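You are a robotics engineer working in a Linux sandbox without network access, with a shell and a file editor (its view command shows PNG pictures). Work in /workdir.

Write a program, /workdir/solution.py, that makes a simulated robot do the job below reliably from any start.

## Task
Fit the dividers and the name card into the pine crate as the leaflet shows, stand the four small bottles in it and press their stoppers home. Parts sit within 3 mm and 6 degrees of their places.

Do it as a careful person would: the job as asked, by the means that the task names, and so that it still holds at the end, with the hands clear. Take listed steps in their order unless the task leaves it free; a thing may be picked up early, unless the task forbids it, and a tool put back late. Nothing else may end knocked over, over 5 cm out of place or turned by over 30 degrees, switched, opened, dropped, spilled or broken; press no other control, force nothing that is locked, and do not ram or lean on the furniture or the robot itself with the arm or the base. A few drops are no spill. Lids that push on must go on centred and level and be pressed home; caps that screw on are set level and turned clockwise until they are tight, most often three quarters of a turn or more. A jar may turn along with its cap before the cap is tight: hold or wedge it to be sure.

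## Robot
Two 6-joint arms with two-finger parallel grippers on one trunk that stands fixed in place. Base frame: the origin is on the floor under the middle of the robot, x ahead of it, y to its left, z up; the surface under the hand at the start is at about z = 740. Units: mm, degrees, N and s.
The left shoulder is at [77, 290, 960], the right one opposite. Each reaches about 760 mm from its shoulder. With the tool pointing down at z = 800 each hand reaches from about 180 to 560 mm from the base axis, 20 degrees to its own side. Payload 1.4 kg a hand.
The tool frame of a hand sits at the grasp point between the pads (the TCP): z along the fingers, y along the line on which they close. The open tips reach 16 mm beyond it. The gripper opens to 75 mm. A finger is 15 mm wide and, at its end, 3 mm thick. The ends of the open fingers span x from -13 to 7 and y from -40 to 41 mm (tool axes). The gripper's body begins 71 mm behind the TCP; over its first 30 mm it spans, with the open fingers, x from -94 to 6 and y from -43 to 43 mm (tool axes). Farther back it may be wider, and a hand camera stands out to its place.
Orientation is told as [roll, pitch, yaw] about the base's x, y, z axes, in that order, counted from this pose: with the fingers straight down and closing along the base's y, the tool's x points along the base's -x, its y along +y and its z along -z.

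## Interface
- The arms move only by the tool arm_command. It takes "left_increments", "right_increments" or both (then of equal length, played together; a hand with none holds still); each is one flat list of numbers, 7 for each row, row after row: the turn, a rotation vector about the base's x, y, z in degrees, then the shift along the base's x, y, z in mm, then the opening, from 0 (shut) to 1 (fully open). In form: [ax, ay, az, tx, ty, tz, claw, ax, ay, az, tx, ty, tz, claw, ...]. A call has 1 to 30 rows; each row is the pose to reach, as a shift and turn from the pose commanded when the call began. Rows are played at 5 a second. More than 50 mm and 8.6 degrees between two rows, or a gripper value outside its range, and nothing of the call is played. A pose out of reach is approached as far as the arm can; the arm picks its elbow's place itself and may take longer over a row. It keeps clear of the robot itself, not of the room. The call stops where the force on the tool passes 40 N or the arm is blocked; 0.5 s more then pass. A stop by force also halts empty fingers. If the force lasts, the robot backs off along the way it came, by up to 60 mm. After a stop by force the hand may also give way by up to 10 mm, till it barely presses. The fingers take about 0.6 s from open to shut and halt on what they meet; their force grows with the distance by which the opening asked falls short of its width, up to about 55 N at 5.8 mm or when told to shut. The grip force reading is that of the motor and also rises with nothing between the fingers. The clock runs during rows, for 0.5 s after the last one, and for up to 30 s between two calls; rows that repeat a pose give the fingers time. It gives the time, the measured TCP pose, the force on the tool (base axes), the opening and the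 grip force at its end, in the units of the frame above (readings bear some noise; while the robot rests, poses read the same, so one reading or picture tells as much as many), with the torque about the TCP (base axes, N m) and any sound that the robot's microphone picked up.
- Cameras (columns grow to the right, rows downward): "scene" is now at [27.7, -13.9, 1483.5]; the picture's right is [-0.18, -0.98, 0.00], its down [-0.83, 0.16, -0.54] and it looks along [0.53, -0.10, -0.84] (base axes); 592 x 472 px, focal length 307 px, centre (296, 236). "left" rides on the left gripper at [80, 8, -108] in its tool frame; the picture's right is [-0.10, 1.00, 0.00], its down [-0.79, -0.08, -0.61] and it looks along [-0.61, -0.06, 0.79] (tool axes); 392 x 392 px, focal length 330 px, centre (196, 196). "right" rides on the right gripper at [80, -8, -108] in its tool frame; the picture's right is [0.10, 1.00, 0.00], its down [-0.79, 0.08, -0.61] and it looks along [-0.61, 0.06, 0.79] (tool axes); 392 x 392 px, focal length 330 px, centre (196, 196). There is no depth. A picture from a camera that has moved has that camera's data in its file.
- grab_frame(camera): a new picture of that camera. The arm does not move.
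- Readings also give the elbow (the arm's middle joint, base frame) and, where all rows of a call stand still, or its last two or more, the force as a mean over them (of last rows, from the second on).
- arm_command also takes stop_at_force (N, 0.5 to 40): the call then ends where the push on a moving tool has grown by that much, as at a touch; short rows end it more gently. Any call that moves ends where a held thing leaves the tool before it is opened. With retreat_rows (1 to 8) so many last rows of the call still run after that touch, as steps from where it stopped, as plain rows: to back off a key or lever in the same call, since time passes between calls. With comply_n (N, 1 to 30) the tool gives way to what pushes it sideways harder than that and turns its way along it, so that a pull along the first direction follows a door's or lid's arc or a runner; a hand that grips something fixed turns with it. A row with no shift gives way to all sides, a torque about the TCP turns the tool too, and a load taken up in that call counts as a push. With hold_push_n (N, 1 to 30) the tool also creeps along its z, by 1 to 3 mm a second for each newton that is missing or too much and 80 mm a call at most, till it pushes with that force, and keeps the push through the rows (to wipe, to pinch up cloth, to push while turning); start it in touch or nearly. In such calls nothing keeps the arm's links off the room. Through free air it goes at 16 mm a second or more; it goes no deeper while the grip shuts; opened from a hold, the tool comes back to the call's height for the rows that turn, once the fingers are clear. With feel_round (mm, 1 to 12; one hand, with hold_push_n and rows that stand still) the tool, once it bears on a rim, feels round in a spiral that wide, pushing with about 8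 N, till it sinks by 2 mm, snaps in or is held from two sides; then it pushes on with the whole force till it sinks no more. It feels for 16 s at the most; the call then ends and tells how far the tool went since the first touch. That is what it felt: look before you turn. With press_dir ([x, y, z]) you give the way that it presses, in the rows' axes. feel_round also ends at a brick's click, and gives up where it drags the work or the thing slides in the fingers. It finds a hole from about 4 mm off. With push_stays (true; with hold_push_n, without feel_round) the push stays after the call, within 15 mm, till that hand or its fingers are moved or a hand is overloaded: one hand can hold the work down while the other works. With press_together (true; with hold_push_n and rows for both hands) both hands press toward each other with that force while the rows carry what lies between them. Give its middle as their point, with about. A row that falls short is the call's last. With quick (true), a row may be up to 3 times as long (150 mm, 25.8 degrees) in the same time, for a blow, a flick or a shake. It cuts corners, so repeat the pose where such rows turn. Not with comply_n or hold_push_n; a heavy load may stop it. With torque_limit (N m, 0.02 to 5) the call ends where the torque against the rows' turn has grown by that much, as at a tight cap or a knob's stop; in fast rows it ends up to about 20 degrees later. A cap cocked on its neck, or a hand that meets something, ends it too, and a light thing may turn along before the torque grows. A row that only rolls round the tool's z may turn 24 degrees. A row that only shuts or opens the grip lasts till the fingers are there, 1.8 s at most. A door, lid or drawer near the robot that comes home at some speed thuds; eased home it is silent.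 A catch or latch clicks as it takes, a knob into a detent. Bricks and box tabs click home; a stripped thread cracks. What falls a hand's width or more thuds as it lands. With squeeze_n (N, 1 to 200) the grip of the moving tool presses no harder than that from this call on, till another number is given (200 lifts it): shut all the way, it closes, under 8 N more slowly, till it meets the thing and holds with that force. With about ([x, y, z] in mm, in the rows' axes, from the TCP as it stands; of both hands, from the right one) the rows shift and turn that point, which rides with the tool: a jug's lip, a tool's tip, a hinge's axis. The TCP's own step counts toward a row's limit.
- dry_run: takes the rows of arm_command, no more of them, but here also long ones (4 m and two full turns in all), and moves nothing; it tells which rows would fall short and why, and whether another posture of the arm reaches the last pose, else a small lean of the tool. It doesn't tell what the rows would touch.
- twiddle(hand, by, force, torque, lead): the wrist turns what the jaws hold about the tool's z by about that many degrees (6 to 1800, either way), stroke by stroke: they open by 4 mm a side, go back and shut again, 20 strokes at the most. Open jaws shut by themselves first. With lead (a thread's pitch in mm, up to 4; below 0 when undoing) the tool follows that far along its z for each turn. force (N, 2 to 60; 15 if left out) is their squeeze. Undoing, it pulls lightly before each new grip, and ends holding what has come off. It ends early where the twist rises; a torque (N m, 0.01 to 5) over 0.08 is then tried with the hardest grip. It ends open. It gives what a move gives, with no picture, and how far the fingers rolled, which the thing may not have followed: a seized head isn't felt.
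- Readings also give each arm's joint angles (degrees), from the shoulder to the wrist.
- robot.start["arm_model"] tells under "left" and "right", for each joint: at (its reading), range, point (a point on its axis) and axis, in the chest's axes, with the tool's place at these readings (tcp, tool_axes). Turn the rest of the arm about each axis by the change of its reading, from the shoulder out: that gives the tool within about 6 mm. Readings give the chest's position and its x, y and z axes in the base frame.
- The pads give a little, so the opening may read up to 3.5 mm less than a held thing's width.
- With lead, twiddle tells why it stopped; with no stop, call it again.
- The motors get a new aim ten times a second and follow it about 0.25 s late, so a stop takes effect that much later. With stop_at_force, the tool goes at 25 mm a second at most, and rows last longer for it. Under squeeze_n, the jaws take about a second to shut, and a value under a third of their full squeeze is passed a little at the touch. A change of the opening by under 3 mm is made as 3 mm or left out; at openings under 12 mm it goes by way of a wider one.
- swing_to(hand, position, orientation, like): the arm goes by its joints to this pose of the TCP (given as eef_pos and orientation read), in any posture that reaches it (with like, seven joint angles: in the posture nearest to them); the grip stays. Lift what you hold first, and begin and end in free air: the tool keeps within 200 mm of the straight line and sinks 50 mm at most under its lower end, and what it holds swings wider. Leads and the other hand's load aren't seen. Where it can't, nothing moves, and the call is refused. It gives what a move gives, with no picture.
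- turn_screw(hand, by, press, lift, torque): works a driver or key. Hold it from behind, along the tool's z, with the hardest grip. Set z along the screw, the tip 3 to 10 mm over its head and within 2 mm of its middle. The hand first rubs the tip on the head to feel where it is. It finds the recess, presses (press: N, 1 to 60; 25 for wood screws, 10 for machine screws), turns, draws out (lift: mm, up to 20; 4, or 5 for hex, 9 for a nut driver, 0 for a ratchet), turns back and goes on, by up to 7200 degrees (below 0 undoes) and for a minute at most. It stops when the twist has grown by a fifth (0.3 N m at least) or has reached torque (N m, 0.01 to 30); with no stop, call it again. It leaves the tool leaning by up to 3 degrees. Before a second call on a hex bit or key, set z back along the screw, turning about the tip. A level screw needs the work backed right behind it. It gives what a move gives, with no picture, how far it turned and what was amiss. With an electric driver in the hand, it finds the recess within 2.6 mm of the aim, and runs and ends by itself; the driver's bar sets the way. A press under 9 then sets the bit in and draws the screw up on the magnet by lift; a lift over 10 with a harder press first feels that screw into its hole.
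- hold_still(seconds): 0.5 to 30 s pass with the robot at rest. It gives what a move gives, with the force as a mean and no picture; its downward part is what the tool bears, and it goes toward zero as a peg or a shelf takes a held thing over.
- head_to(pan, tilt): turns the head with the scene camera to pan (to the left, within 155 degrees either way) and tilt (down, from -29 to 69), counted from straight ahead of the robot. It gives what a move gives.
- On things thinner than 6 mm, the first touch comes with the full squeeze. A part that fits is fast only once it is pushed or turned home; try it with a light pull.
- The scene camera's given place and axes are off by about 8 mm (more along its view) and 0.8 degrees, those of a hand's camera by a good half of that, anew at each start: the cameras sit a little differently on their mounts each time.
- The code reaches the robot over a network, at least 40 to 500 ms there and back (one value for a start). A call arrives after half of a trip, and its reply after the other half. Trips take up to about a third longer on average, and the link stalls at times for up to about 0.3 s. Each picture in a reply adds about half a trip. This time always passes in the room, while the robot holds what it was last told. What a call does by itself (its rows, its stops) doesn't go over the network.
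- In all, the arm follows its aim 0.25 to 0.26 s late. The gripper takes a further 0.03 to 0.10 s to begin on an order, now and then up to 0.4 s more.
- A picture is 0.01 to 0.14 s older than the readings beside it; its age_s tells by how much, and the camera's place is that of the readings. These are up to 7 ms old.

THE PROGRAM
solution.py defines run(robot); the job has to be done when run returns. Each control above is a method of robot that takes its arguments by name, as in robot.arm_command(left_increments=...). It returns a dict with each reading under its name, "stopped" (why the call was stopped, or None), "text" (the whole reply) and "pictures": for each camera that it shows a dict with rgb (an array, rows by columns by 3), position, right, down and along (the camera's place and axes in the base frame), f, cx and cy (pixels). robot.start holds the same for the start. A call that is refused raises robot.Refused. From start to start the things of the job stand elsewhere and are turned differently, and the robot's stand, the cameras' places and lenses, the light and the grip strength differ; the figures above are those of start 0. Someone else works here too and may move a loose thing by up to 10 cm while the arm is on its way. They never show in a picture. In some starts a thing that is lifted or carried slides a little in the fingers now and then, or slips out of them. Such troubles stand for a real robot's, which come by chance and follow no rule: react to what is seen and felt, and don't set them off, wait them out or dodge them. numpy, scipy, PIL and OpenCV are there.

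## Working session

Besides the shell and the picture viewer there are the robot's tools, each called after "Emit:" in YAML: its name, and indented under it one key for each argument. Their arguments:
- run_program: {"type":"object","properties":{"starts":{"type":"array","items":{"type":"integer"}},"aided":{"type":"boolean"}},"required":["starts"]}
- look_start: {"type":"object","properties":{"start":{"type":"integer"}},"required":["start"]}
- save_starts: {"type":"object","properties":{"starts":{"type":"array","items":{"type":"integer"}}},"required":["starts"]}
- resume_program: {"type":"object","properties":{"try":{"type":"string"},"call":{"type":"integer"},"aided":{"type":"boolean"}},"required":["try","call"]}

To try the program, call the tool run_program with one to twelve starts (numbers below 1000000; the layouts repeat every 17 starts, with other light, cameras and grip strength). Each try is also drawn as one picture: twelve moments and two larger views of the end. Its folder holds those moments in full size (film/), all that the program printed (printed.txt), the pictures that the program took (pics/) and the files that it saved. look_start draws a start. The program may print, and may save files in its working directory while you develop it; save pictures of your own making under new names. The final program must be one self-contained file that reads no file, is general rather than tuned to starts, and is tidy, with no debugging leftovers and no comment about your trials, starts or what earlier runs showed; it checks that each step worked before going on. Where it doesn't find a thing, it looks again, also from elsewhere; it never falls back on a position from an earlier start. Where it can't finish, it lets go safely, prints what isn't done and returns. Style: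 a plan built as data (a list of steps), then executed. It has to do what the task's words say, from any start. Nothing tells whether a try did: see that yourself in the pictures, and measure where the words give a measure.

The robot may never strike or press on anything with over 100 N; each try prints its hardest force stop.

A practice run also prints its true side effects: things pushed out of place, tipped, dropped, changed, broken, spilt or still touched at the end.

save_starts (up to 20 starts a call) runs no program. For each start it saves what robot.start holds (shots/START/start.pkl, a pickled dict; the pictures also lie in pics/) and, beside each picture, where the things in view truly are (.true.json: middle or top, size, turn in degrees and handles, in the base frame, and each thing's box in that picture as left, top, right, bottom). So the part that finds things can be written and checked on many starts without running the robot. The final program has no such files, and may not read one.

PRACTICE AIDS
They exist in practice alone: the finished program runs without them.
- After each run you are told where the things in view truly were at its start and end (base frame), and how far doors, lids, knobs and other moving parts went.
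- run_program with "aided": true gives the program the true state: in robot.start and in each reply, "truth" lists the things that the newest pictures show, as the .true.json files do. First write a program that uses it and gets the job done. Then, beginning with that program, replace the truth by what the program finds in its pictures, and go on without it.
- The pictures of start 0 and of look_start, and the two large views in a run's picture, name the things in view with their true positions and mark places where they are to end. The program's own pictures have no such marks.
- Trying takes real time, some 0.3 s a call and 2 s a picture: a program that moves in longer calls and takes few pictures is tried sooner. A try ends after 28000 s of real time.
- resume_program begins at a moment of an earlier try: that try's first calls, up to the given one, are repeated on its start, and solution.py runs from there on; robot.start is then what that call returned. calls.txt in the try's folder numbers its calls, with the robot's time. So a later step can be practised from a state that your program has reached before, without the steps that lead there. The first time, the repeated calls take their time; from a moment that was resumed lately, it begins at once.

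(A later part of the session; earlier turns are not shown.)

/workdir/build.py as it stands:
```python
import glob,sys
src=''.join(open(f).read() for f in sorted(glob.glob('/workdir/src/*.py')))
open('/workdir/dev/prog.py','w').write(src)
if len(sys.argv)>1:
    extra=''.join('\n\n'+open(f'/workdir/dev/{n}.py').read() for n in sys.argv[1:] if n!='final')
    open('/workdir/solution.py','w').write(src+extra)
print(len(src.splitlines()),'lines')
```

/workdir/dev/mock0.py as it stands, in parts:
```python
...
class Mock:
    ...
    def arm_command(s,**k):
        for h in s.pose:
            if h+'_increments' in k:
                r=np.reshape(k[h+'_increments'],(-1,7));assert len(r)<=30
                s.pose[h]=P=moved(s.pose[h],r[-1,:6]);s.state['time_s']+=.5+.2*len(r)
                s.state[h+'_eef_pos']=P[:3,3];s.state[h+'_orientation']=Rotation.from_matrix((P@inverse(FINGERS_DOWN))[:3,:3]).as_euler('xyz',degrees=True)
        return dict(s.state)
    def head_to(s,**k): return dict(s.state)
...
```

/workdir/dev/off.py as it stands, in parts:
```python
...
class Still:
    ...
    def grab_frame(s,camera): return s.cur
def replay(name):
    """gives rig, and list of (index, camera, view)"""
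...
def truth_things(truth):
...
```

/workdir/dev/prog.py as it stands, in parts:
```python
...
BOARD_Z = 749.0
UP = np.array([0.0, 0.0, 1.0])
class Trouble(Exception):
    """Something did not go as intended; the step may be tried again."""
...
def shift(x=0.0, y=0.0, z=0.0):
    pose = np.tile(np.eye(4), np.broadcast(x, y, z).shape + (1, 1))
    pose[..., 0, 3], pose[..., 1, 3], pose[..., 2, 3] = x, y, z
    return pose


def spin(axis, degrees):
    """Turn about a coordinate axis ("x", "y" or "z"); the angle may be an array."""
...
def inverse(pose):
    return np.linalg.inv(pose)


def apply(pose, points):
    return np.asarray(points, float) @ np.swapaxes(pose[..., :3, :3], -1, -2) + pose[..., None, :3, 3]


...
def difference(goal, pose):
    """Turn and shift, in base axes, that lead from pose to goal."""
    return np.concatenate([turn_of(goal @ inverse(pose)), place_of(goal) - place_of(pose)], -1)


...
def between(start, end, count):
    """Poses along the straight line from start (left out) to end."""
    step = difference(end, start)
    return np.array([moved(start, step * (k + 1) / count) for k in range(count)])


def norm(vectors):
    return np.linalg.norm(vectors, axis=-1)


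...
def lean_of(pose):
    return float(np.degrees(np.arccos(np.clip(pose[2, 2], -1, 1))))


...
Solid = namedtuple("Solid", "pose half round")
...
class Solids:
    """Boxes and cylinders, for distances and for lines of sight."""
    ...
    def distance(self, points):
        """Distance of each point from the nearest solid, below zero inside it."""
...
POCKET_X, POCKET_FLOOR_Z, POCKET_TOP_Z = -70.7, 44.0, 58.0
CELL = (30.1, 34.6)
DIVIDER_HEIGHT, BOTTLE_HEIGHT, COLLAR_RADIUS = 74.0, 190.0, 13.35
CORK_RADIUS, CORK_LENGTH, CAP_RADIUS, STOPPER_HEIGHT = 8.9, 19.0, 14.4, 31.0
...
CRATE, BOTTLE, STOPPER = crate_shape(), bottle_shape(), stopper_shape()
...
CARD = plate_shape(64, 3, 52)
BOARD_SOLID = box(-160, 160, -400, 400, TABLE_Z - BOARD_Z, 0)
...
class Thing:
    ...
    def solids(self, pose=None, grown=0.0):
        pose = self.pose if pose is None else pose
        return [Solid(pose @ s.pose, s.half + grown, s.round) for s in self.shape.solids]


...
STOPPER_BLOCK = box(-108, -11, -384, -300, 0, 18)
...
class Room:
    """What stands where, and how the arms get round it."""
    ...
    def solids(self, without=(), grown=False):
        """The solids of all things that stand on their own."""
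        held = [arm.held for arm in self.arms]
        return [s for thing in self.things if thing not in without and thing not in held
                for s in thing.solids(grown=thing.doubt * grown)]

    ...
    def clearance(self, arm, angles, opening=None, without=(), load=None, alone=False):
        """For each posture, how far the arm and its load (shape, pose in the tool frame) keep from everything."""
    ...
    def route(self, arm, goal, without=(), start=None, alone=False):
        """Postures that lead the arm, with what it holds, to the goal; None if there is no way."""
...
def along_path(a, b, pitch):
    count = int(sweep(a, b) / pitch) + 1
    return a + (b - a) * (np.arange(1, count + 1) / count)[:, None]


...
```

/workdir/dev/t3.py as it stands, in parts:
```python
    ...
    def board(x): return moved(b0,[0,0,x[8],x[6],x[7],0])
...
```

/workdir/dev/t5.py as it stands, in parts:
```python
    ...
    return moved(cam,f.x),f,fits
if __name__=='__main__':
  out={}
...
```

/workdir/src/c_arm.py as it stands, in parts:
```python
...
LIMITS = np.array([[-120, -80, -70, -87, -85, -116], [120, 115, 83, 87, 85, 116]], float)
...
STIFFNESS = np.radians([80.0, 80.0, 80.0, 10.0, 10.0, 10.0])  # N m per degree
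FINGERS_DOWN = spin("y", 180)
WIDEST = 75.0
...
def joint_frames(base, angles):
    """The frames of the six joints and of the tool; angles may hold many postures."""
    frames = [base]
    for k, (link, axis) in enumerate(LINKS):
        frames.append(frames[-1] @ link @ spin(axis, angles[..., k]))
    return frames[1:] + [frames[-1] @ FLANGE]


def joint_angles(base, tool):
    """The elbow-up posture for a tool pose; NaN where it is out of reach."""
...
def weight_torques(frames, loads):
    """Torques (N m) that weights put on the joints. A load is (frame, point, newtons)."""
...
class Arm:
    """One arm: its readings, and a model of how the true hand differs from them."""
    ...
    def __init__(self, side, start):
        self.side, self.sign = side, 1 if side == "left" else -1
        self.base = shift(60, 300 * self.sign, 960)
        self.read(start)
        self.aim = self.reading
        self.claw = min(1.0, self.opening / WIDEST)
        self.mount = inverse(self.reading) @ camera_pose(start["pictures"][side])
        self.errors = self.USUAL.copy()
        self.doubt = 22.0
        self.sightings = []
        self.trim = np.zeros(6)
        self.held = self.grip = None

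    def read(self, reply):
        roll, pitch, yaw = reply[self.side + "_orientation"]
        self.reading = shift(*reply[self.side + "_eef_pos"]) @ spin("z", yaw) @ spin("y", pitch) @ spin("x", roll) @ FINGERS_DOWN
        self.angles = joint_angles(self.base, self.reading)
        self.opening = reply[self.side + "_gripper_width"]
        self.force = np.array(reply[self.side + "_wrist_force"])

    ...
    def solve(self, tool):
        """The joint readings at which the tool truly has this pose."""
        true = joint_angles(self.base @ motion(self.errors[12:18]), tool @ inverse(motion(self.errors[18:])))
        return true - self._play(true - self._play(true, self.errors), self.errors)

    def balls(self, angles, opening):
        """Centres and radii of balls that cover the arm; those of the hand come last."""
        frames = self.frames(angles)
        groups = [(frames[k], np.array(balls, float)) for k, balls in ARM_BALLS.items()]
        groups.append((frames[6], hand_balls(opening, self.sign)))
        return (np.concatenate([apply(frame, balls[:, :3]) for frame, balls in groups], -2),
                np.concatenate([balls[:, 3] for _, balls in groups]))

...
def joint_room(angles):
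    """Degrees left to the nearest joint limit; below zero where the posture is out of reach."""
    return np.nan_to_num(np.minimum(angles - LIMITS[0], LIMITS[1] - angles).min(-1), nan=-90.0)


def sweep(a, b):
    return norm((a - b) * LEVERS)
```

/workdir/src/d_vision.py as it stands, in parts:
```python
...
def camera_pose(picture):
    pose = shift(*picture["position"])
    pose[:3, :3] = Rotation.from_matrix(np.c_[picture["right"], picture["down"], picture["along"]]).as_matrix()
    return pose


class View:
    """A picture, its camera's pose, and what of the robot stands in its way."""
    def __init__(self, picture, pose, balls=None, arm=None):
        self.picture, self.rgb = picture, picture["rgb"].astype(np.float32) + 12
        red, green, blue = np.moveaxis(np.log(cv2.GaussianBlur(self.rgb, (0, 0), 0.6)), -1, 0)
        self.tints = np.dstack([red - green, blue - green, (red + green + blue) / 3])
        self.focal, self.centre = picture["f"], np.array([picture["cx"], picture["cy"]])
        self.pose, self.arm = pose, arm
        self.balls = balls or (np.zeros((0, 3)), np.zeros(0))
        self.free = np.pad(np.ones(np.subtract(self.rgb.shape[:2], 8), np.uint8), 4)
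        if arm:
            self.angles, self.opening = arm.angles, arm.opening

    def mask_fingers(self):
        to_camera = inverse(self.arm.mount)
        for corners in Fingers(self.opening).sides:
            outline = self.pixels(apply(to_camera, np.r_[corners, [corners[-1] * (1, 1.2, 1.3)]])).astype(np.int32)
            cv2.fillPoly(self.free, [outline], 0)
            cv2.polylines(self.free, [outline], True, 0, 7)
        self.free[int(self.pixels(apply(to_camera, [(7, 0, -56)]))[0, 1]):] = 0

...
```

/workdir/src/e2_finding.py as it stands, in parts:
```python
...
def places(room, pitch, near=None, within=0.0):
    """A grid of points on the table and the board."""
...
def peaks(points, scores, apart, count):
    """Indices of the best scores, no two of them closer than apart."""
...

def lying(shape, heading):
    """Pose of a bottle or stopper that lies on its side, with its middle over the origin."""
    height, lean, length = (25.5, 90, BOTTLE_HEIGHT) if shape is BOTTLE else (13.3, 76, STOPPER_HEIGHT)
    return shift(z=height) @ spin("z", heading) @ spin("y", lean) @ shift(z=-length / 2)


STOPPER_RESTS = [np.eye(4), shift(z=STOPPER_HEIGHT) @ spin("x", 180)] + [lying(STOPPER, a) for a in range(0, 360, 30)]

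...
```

View /workdir/v/s.png

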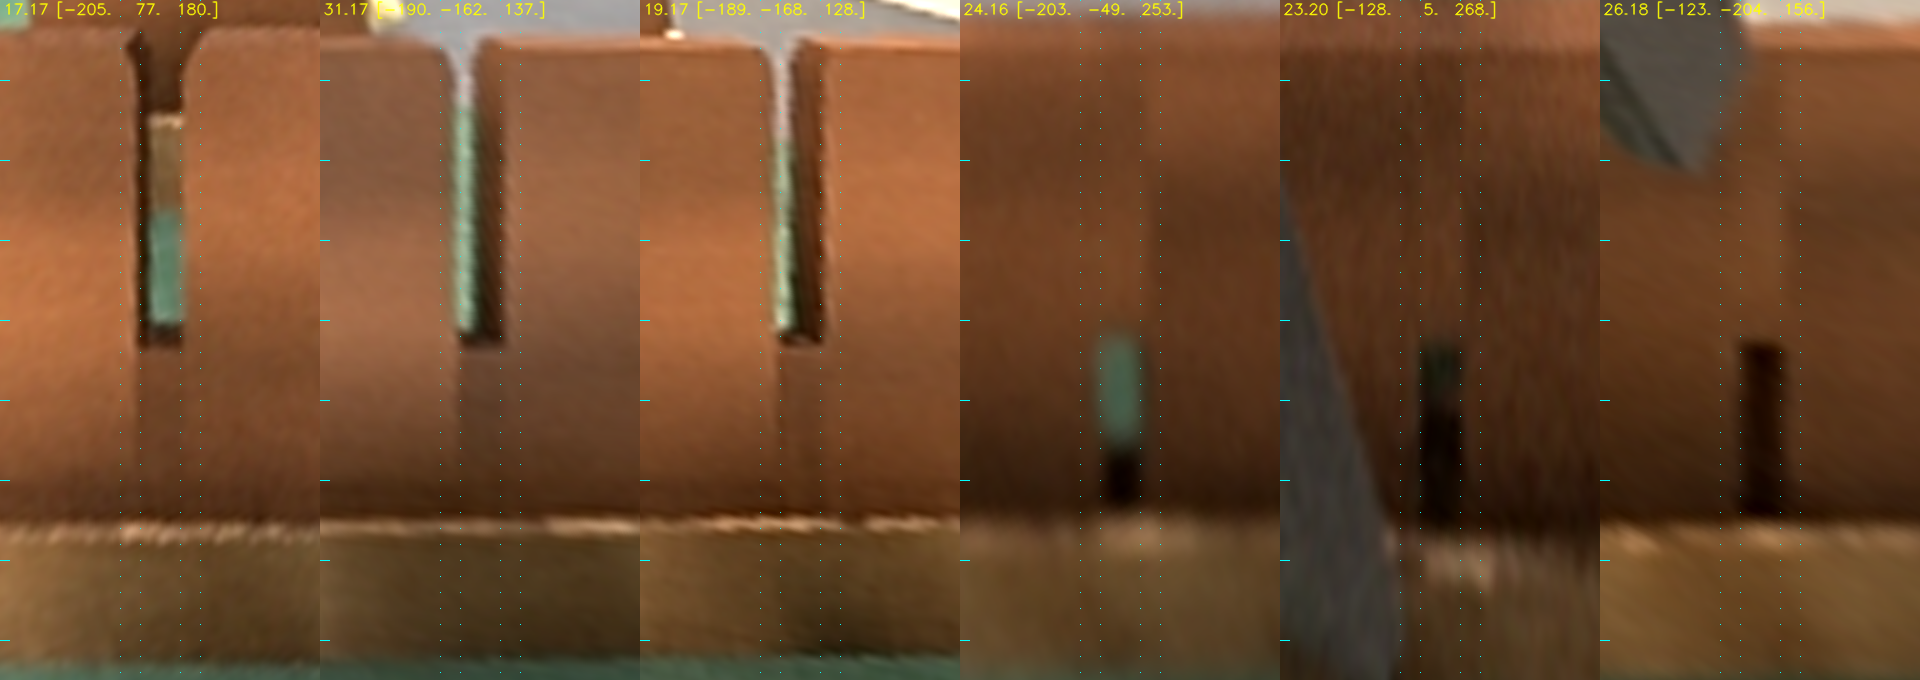

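```bash
cd /workdir; cat > src/f_rig.py <<'E'


# ---------------------------------------------------------------------- moving, looking

FRICTION = np.array([0.28, 0.5, 0.5, 0.42, 0.42, 0.35])  # degrees by which each joint may trail its command
FADING = np.array([2.1, -1.85, 1.6, -1.35, 1.1, -0.9, 0.7, -0.5, 0.3, 0])
PARKED = np.array([55.0, 0, -10, 80, 0, 0])
BOTTLE_WEIGHT, BOTTLE_BALANCE = 2.5, (0, 0, 70)


class Rig:
    """The robot's motions and pictures."""

    def __init__(self, robot):
        self.robot = robot
        self.arms = [Arm(side, robot.start) for side in ("left", "right")]
        self.room = Room(self.arms)
        self.head_error = np.eye(4)

    def _read(self, reply):
        for arm in self.arms:
            arm.read(reply)
        return reply

    def play(self, arm, angles, **options):
        """Command the arm through these postures, one a row."""
        rows, last = [], arm.aim
        for pose in joint_frames(arm.base, np.clip(np.atleast_2d(angles), *(LIMITS + [[0.1], [-0.1]])))[6]:
            step = difference(pose, last)
            rows += list(between(last, pose, int(max(norm(step[:3]) / 8, norm(step[3:]) / 45)) + 1))
            last = pose
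        for chunk in np.array_split(np.array(rows), (len(rows) - 1) // 30 + 1):
            increments = np.c_[difference(chunk, arm.aim), np.full(len(chunk), arm.claw)]
            reply = self._read(self.robot.arm_command(**{arm.side + "_increments": increments.ravel().tolist()}, **options))
            arm.aim = chunk[-1]
            if reply["stopped"]:
                arm.aim, arm.goal = arm.reading, arm.angles
                raise Trouble(f"the {arm.side} arm was stopped: {reply['stopped']}")

    def lead(self, arm, angles, bearing=1.0):
        """The command at which the arm comes to rest at these angles, given the share of its load that it bears."""
        offset = arm.trim
        if arm.held and arm.held.shape is BOTTLE:
            load = [(6, apply(arm.grip, [BOTTLE_BALANCE])[0], BOTTLE_WEIGHT)]
            offset = offset - weight_torques(joint_frames(arm.base, angles), load) / STIFFNESS
        return angles + np.asarray(bearing)[..., None] * offset

    def follow(self, arm, path, pitch=34.0):
        rows = []
        for a, b in zip(path, path[1:]):
            rows += [*along_path(a, b, pitch), b]
        self.play(arm, self.lead(arm, np.array(rows + [path[-1]])))
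        arm.goal = path[-1]

    def travel(self, arm, goal, without=()):
        """Take the arm to a posture by a free way; the other arm makes room if it must."""
        other = self.room.other(arm)
        load = arm.held and (arm.held.shape, arm.grip)
        crowded = self.room.clearance(arm, goal, None, without, load)[0] < min(
            15, self.room.clearance(arm, goal, None, without, load, alone=True)[0])
        path = None if crowded else self.room.route(arm, goal, without)
        if path is None and not self.parked(other):
            self.park(other)
            path = self.room.route(arm, goal, without)
        if path is None:
            raise Trouble(f"no free way for the {arm.side} arm")
        self.follow(arm, path)

    def parked(self, arm):
        return sweep(arm.angles, PARKED * (arm.sign, 1, 1, 1, 1, 1)) < 40

    def park(self, arm):
        if not self.parked(arm):
            path = self.room.route(arm, PARKED * (arm.sign, 1, 1, 1, 1, 1))
            if path is None:
                raise Trouble(f"no free way out for the {arm.side} arm")
            self.follow(arm, path)

    def glide(self, arm, tools, pitch=8.0, shake=0.0, calm=0.0, pivot=(0, 0, 0), bearing=(1.0, 1.0)):
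        """Move the tool along straight lines through these poses, pitch mm a row.

        A dither frees the joints from their friction: shake is its strength on the way, and calm
        that with which it begins to fade at the end. It leaves the pivot (tool frame) nearly still.
        """
        last, rows = arm.tool(arm.goal), []
        for tool in tools:
            step = difference(tool, last)
            rows += list(between(last, tool, int(max(norm(step[3:]), 4 * norm(step[:3])) / pitch) + 1))
            last = tool
        angles = arm.solve(np.array(rows))
        if joint_room(angles).min() < 0:
            raise Trouble(f"out of the {arm.side} arm's reach")
        shares = np.interp(np.arange(len(angles)), (len(angles) - 3, len(angles) - 1), bearing) if bearing[0] > bearing[1] \
            else np.interp(np.arange(len(angles)), (-1, 1), bearing)
        fading = FADING[abs(FADING) <= 2.1 * calm]
        dither = np.r_[-1.6 * shake * (-1.0) ** np.arange(len(angles))[::-1] * np.sign(fading[0] + 1e-9), fading]
        angles, shares = (np.r_[rows, [rows[-1]] * len(fading)] for rows in (angles, shares))
        self.play(arm, self.lead(arm, angles, shares) + np.outer(dither, quiet_dither(arm, angles[-1], pivot)))
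        arm.goal = angles[-1]

    def settle(self, arm, tool, pivot=(0, 0, 0), within=0.6, calm=1.0, tries=3):
        """Bring the tool to this pose in free air, and trim away what the dither leaves."""
        for _ in range(tries):
            self.glide(arm, [tool], calm=calm, pivot=pivot)
            if norm(self.lag(arm, pivot)) < within:
                return
            if arm.held:
                arm.trim = np.clip(arm.trim + 0.7 * (arm.goal - arm.angles), -2, 2)

    def lag(self, arm, point=(0, 0, 0)):
        """How far a point of the hand is from where it was sent."""
        return (apply(arm.tool(), [point]) - apply(arm.tool(arm.goal), [point]))[0]

    def set_fingers(self, arm, opening, squeeze=200, rows=4):
        arm.claw = min(1.0, opening / WIDEST)
        self.play(arm, [joint_angles(arm.base, arm.aim)] * rows, squeeze_n=squeeze)

    def view(self, arm):
        """A new picture from a hand's camera."""
        picture = self.robot.grab_frame(camera=arm.side)["pictures"][arm.side]
        other = self.room.other(arm)
        view = View(picture, arm.tool() @ arm.mount, other.balls(other.angles, other.opening), arm)
        view.mask_fingers()
        return view

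    def turn_head(self, pan, tilt):
        self._read(self.robot.head_to(pan=pan, tilt=tilt))

    def overview(self):
        """A new picture from the head's camera."""
        picture = self.robot.grab_frame(camera="scene")["pictures"]["scene"]
        centres, radii = map(np.concatenate, zip(*(arm.balls(arm.angles, arm.opening) for arm in self.arms)))
        return View(picture, camera_pose(picture) @ self.head_error, (centres, radii + 10))


def quiet_dither(arm, angles, pivot):
    """The pattern of joint steps, each as large as its friction, that moves the pivot least."""
    patterns = np.array(list(itertools.product((1,), *[(1, -1)] * 5))) * FRICTION
    points = apply(joint_frames(arm.base, np.r_[[angles], angles + patterns])[6], [pivot])[:, 0]
    return patterns[np.argmin(norm(points[1:] - points[0]))]
E
cat > src/g_grasps.py <<'E'


# ---------------------------------------------------------------------- choosing grasps

Grip = namedtuple("Grip", "pose opening cost seats")  # the part's pose in the tool frame; seats: fit for the last stage
Grasp = namedtuple("Grasp", "arm grip pick place")
STANDOFF = 55.0


def grip_at(point, heading, tilt, pinch, opening, cost, seats=True):
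    """Fingers that lean forward by tilt and meet the part's point at pinch mm beyond the TCP."""
    tool = shift(*point) @ spin("z", heading) @ spin("y", -tilt) @ FINGERS_DOWN @ shift(1.0, 0, -pinch)
    return Grip(inverse(tool), opening, cost, seats)


def grips_of(shape):
    if shape is BOTTLE:
        return ([grip_at((0, 0, 179), 0, tilt, 2, 52, abs(tilt - 25) / 12) for tilt in range(5, 61, 5)]
                + [grip_at((0, 0, 82), 0, tilt, -2, WIDEST, 6, False) for tilt in (50, 55, 60, 65)])
    if shape is STOPPER:
        return ([grip_at((0, 0, 25.5), 0, tilt, 8, 50, abs(tilt - 25) / 10) for tilt in range(10, 61, 5)]
                + [grip_at((0, 0, 25), 0, tilt, 8, 50, 4, False) for tilt in range(-180, 180, 10) if not 10 <= tilt <= 60])
    length, height = 2 * shape.solids[0].half[1:]
    offsets = (0, 10) if shape is CARD else (34,)
    return [grip_at((0, -side * offset, height - (1 if shape is CARD else 5)), 90 * side, tilt, 0, 30, abs(tilt) / 8)
            for side in (1, -1) for offset in offsets for tilt in (-20, -10, 0, 10, 20, 30, 40)]


def equivalents(shape, pose, loose):
    """The poses that the part may as well be taken to have, and their costs. A loose plate may be leant over a little."""
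    if shape in (BOTTLE, STOPPER):
        poses = pose @ spin("z", np.arange(0, 360, 10))
        return poses, 25 * abs(poses[:, 2, 1])
    turns = [pose] if shape is CARD or loose else [pose, pose @ spin("z", 180)]
    leans = np.array([0, -3, 3, -6, 6, -9, 9] if loose else [0])
    return (np.concatenate([turn @ shift(z=7) @ spin("y", leans) @ shift(z=-7) for turn in turns]),
            np.tile(1.5 * abs(leans), len(turns)))


def rate_grips(room, thing, pose, rise, loose):
    """For each arm and grip: how well it takes the part from, or brings it to, this pose, and at which equivalent pose."""
    grips = grips_of(thing.shape)
    poses, costs = equivalents(thing.shape, pose, loose)
    scores, best = np.full((2, len(grips)), -np.inf), np.zeros((2, len(grips), 4, 4))
    for (i, arm), (k, grip) in itertools.product(enumerate(room.arms), enumerate(grips)):
        tools = poses @ inverse(grip.pose)
        steep = tools[:, 2, 2] < -0.3
        if not steep.any():
            continue
        tools = tools[steep]
        angles = arm.solve(np.stack([tools, tools @ shift(z=-STANDOFF), shift(z=rise) @ tools], 1))
        room_left = joint_room(angles).min(1)
        ease = 1.5 * np.minimum(room_left, 8) - costs[steep] - abs(angles[:, 0, 4:]).sum(1) / 40
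        tried = [n for n in np.argsort(-np.nan_to_num(ease, nan=-1e3))[:14] if room_left[n] > 2]
        if tried:
            gaps = room.clearance(arm, angles[tried].reshape(-1, 6), grip.opening, [thing], alone=True).reshape(-1, 3).min(1)
            rating = np.where(gaps > 1.5, ease[tried] + 4 * np.sqrt(gaps.clip(0, 25)), -np.inf)
            scores[i, k], best[i, k] = rating.max() - grip.cost, poses[steep][tried[np.argmax(rating)]]
    return scores, best


def best_grasp(room, thing, source, target, seating):
    """The best arm and grip among those rated for both ends, with its score."""
    grips = grips_of(thing.shape)
    both = np.minimum(source[0], target[0]) + 0.3 * np.maximum(source[0], target[0])
    both[:, [seating and not grip.seats for grip in grips]] = -np.inf
    i, k = np.unravel_index(np.argmax(both), both.shape)
    return both[i, k], Grasp(room.arms[i], grips[k], source[1][i, k], target[1][i, k])


def free_spots(room, thing, count):
    """Places on the board with room around them."""
    points = places(room, 20.0)
    points = points[(abs(apply(inverse(room.board), points)[:, :2]) < BOARD_SOLID.half[:2] - 35).all(1)]
    block = Solid(room.board @ STOPPER_BLOCK.pose, STOPPER_BLOCK.half, False)
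    gaps = Solids(room.solids([thing]) + [block]).distance(points + 15 * UP)
    return points[peaks(points, np.where(gaps > 50, gaps.clip(0, 100) - abs(points[:, 1]) / 20, 0), 70, count)]


def plan_moves(room, thing, seat, rise):
    """Grasps that bring the part to its seat: at once, or by way of a rest or two on the board."""
    source, target = rate_grips(room, thing, thing.pose, 30, True), rate_grips(room, thing, seat, rise, False)
    score, direct = best_grasp(room, thing, source, target, True)
    if score > 14 or thing.shape not in (BOTTLE, STOPPER):
        return [direct] if np.isfinite(score) else []
    ways = [(score + 12, [direct])]
    rests = [shift(*spot) for spot in free_spots(room, thing, 8)]
    if thing.shape is STOPPER and lean_of(thing.pose) > 45:
        rests += [spot @ shift(z=2) @ lying(STOPPER, heading, 105) for spot in rests[:5] for heading in range(0, 360, 30)]
    for rest in rests:
        rated = rate_grips(room, thing, rest, 30, False)
        first_score, first = best_grasp(room, thing, source, rated, False)
        if np.isfinite(first_score):
            if lean_of(rest) > 45:
                rated = rate_grips(room, thing, settled(rest), 30, True)
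            second_score, second = best_grasp(room, thing, rated, target, True)
            ways.append((min(first_score, max(second_score, -20)), [first, second]))
    score, moves = max(ways, key=lambda way: way[0])
    return moves if np.isfinite(score) else []


def settled(pose):
    """How a stopper that is let go on its side comes to lie."""
    x, y, _ = apply(pose, [(0, 0, STOPPER_HEIGHT / 2)])[0]
    return shift(x, y, BOARD_Z) @ lying(STOPPER, np.degrees(np.arctan2(pose[1, 2], pose[0, 2])))
E
python3 - <<'E'
s=open('/workdir/src/e2_finding.py').read()
old=s[s.index('def lying('):s.index('STOPPER_RESTS')]
s=s.replace(old,'''def lying(shape, heading, lean=None):
    """Pose of a bottle or stopper that lies on its side, with its middle over the origin."""
    lean = lean or (90 if shape is BOTTLE else 77)
    pose = spin("z", heading) @ spin("y", lean) @ shift(z=-(BOTTLE_HEIGHT if shape is BOTTLE else STOPPER_HEIGHT) / 2)
    return shift(z=-lowest(shape, pose)) @ pose


def lowest(shape, pose):
    """Height of the lowest point of a part that is made of cylinders."""
    return min((pose @ s.pose)[2, 3] - s.half[2] * abs(pose[2, 2]) - s.half[0] * norm(pose[2, :2]) for s in shape.solids)


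''')
open('/workdir/src/e2_finding.py','w').write(s)
s=open('/workdir/src/c_arm.py').read()
s=s.replace("        self.aim = self.reading\n","        self.aim, self.goal = self.reading, self.angles\n")
open('/workdir/src/c_arm.py','w').write(s)
s=open('/workdir/src/d_vision.py').read()
s=s.replace('''        self.free = np.pad(np.ones(np.subtract(self.rgb.shape[:2], 8), np.uint8), 4)
        if arm:''','''        self.free = np.pad(np.ones(np.subtract(self.rgb.shape[:2], 8), np.uint8), 4)
        if arm:''').replace('''        to_camera = inverse(self.arm.mount)
''','''        to_camera = inverse(self.arm.mount)
        self.free[4:-4, 4:-4] = 1
''')
open('/workdir/src/d_vision.py','w').write(s)
E
python3 build.py; cd dev; cat > t19.py <<'E'
from off import *
def desc(g,shape):
    tool=g.pick@inverse(g.grip.pose);t2=g.place@inverse(g.grip.pose)
    th=np.degrees(np.arctan2(inverse(g.grip.pose)[0 if shape in (BOTTLE,STOPPER) else 1,2],-inverse(g.grip.pose)[2,2]))
    return '%s%.0f'%(g.arm.side[0],th)+('^%.0f'%lean_of(g.pick) if lean_of(g.pick)>1 else '')
def setup(s):
    rig,V,T=replay(s);room=rig.room;room.board,room.things=truth_things(T)
    for a in rig.arms: a.doubt=2
    for t in room.things:
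        if t.shape is STOPPER and 45<lean_of(t.pose)<135: t.pose=shift(310,7,740)@lying(STOPPER,190)
        if t.shape is BOTTLE and lean_of(t.pose)>45: t.pose=shift(*apply(t.pose,[(0,0,95)])[0,:2],740)@lying(BOTTLE,-90)
    return rig,room
if __name__=='__main__':
  for s in map(int,sys.argv[1:]):
    rig,room=setup(s);C=room.things[0].pose;o=f'{s} ({C[0,3]:.0f},{C[1,3]:.0f})';t0=time.time()
    seats=[(C@shift(z=8),80),(C@shift(z=8)@spin('z',90),90),(C@shift(POCKET_X,0,44),30)]
    cells=[(1,1),(1,-1),(-1,1),(-1,-1)]
    seats+=[(C@shift(a*CELL[0],b*CELL[1],8),92) for a,b in cells]+[(C@shift(a*CELL[0],b*CELL[1],179),35) for a,b in cells]
    T=room.things[1:4]+sorted([t for t in room.things if t.shape is BOTTLE],key=lambda t:t.pose[0,3])+[t for t in room.things if t.shape is STOPPER]
    for t,(seat,rise) in zip(T,seats):
        M=plan_moves(room,t,seat,rise)
        o+=' | '+(','.join(desc(g,t.shape) for g in M) or 'NONE');t.pose=seat;t.doubt=0
    print(o,'%.0fs'%(time.time()-t0),flush=True)
E
python3 t19.py $(seq 17 25) > /tmp/o1 & python3 t19.py $(seq 26 33) > /tmp/o2; wait; cat /tmp/o1 /tmp/o2
```

```text
1204 lines
17 (485,40) | l-10 | NONE | NONE | r45 | r40 | l25 | r40 | l30 | r35 | r30 | r25 6s
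18 (535,40) | l-30 | NONE | NONE | l40 | r45 | r45 | r55 | r50 | r40 | l25 | r30 6s
19 (535,140) | l-10 | l10^6 | l-0 | r60^90,l35 | r60 | r60 | r50 | l50 | r25,l30 | l35 | r45 9s
20 (435,140) | l0 | l10 | l-0 | r55 | l25 | l55 | l30 | l25 | r40 | l25 | l25 8s
21 (485,140) | l0 | l10 | l-10 | l25 | r50 | l50 | l45 | r-80^77,l45^77 | l35 | r45 | l25 38s
22 (435,90) | l0 | l10 | l-0 | r45 | l25 | r40 | l30 | l25 | l25 | l25 | r25 7s
23 (485,190) | l0 | NONE | l-10 | r50^90,l35 | l30 | l55 | l40 | l25 | l25 | NONE | l25 25s
24 (485,90) | l10 | l10 | l-0 | l25 | r45 | r45 | r35 | l40 | l25 | r-40,l35 | l25 8s
25 (535,140) | l-10 | NONE | l-0 | l40 | l40 | r60 | r50 | l25 | l30 | r55 | r45 5s
26 (435,40) | l-0 | NONE | l-0 | l40 | r30 | NONE | r25 | NONE | r25 | r25 | r25 13s
27 (435,90) | l0 | l10 | l-0 | l45 | r35 | r60^90 | r30 | l25 | r30 | r35 | r25 7s
28 (435,190) | l0 | l10 | l-0 | l25 | l25 | l25 | l50 | l25 | l30 | l30 | r40 7s
29 (485,140) | l0 | l10 | l-0 | l30 | r50 | l40 | l40 | l25 | r45 | l25 | r35 6s
30 (485,40) | l-10 | NONE | l-0 | l30 | r40 | r40 | r40 | r40 | l30 | l25 | r25 6s
31 (535,-10) | l-40 | l-30^6 | NONE | r50 | r40 | r40 | r45 | l40 | r35 | r35 | r25 5s
32 (535,140) | l20 | l10^6 | l-0 | l45 | r60 | r60 | l50 | l40 | l30 | l25 | l30 5s
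33 (435,90) | l0 | NONE | l-0 | l25 | r35 | r60^90 | r30 | l25 | r-40,l25 | l25 | r25 13s
```

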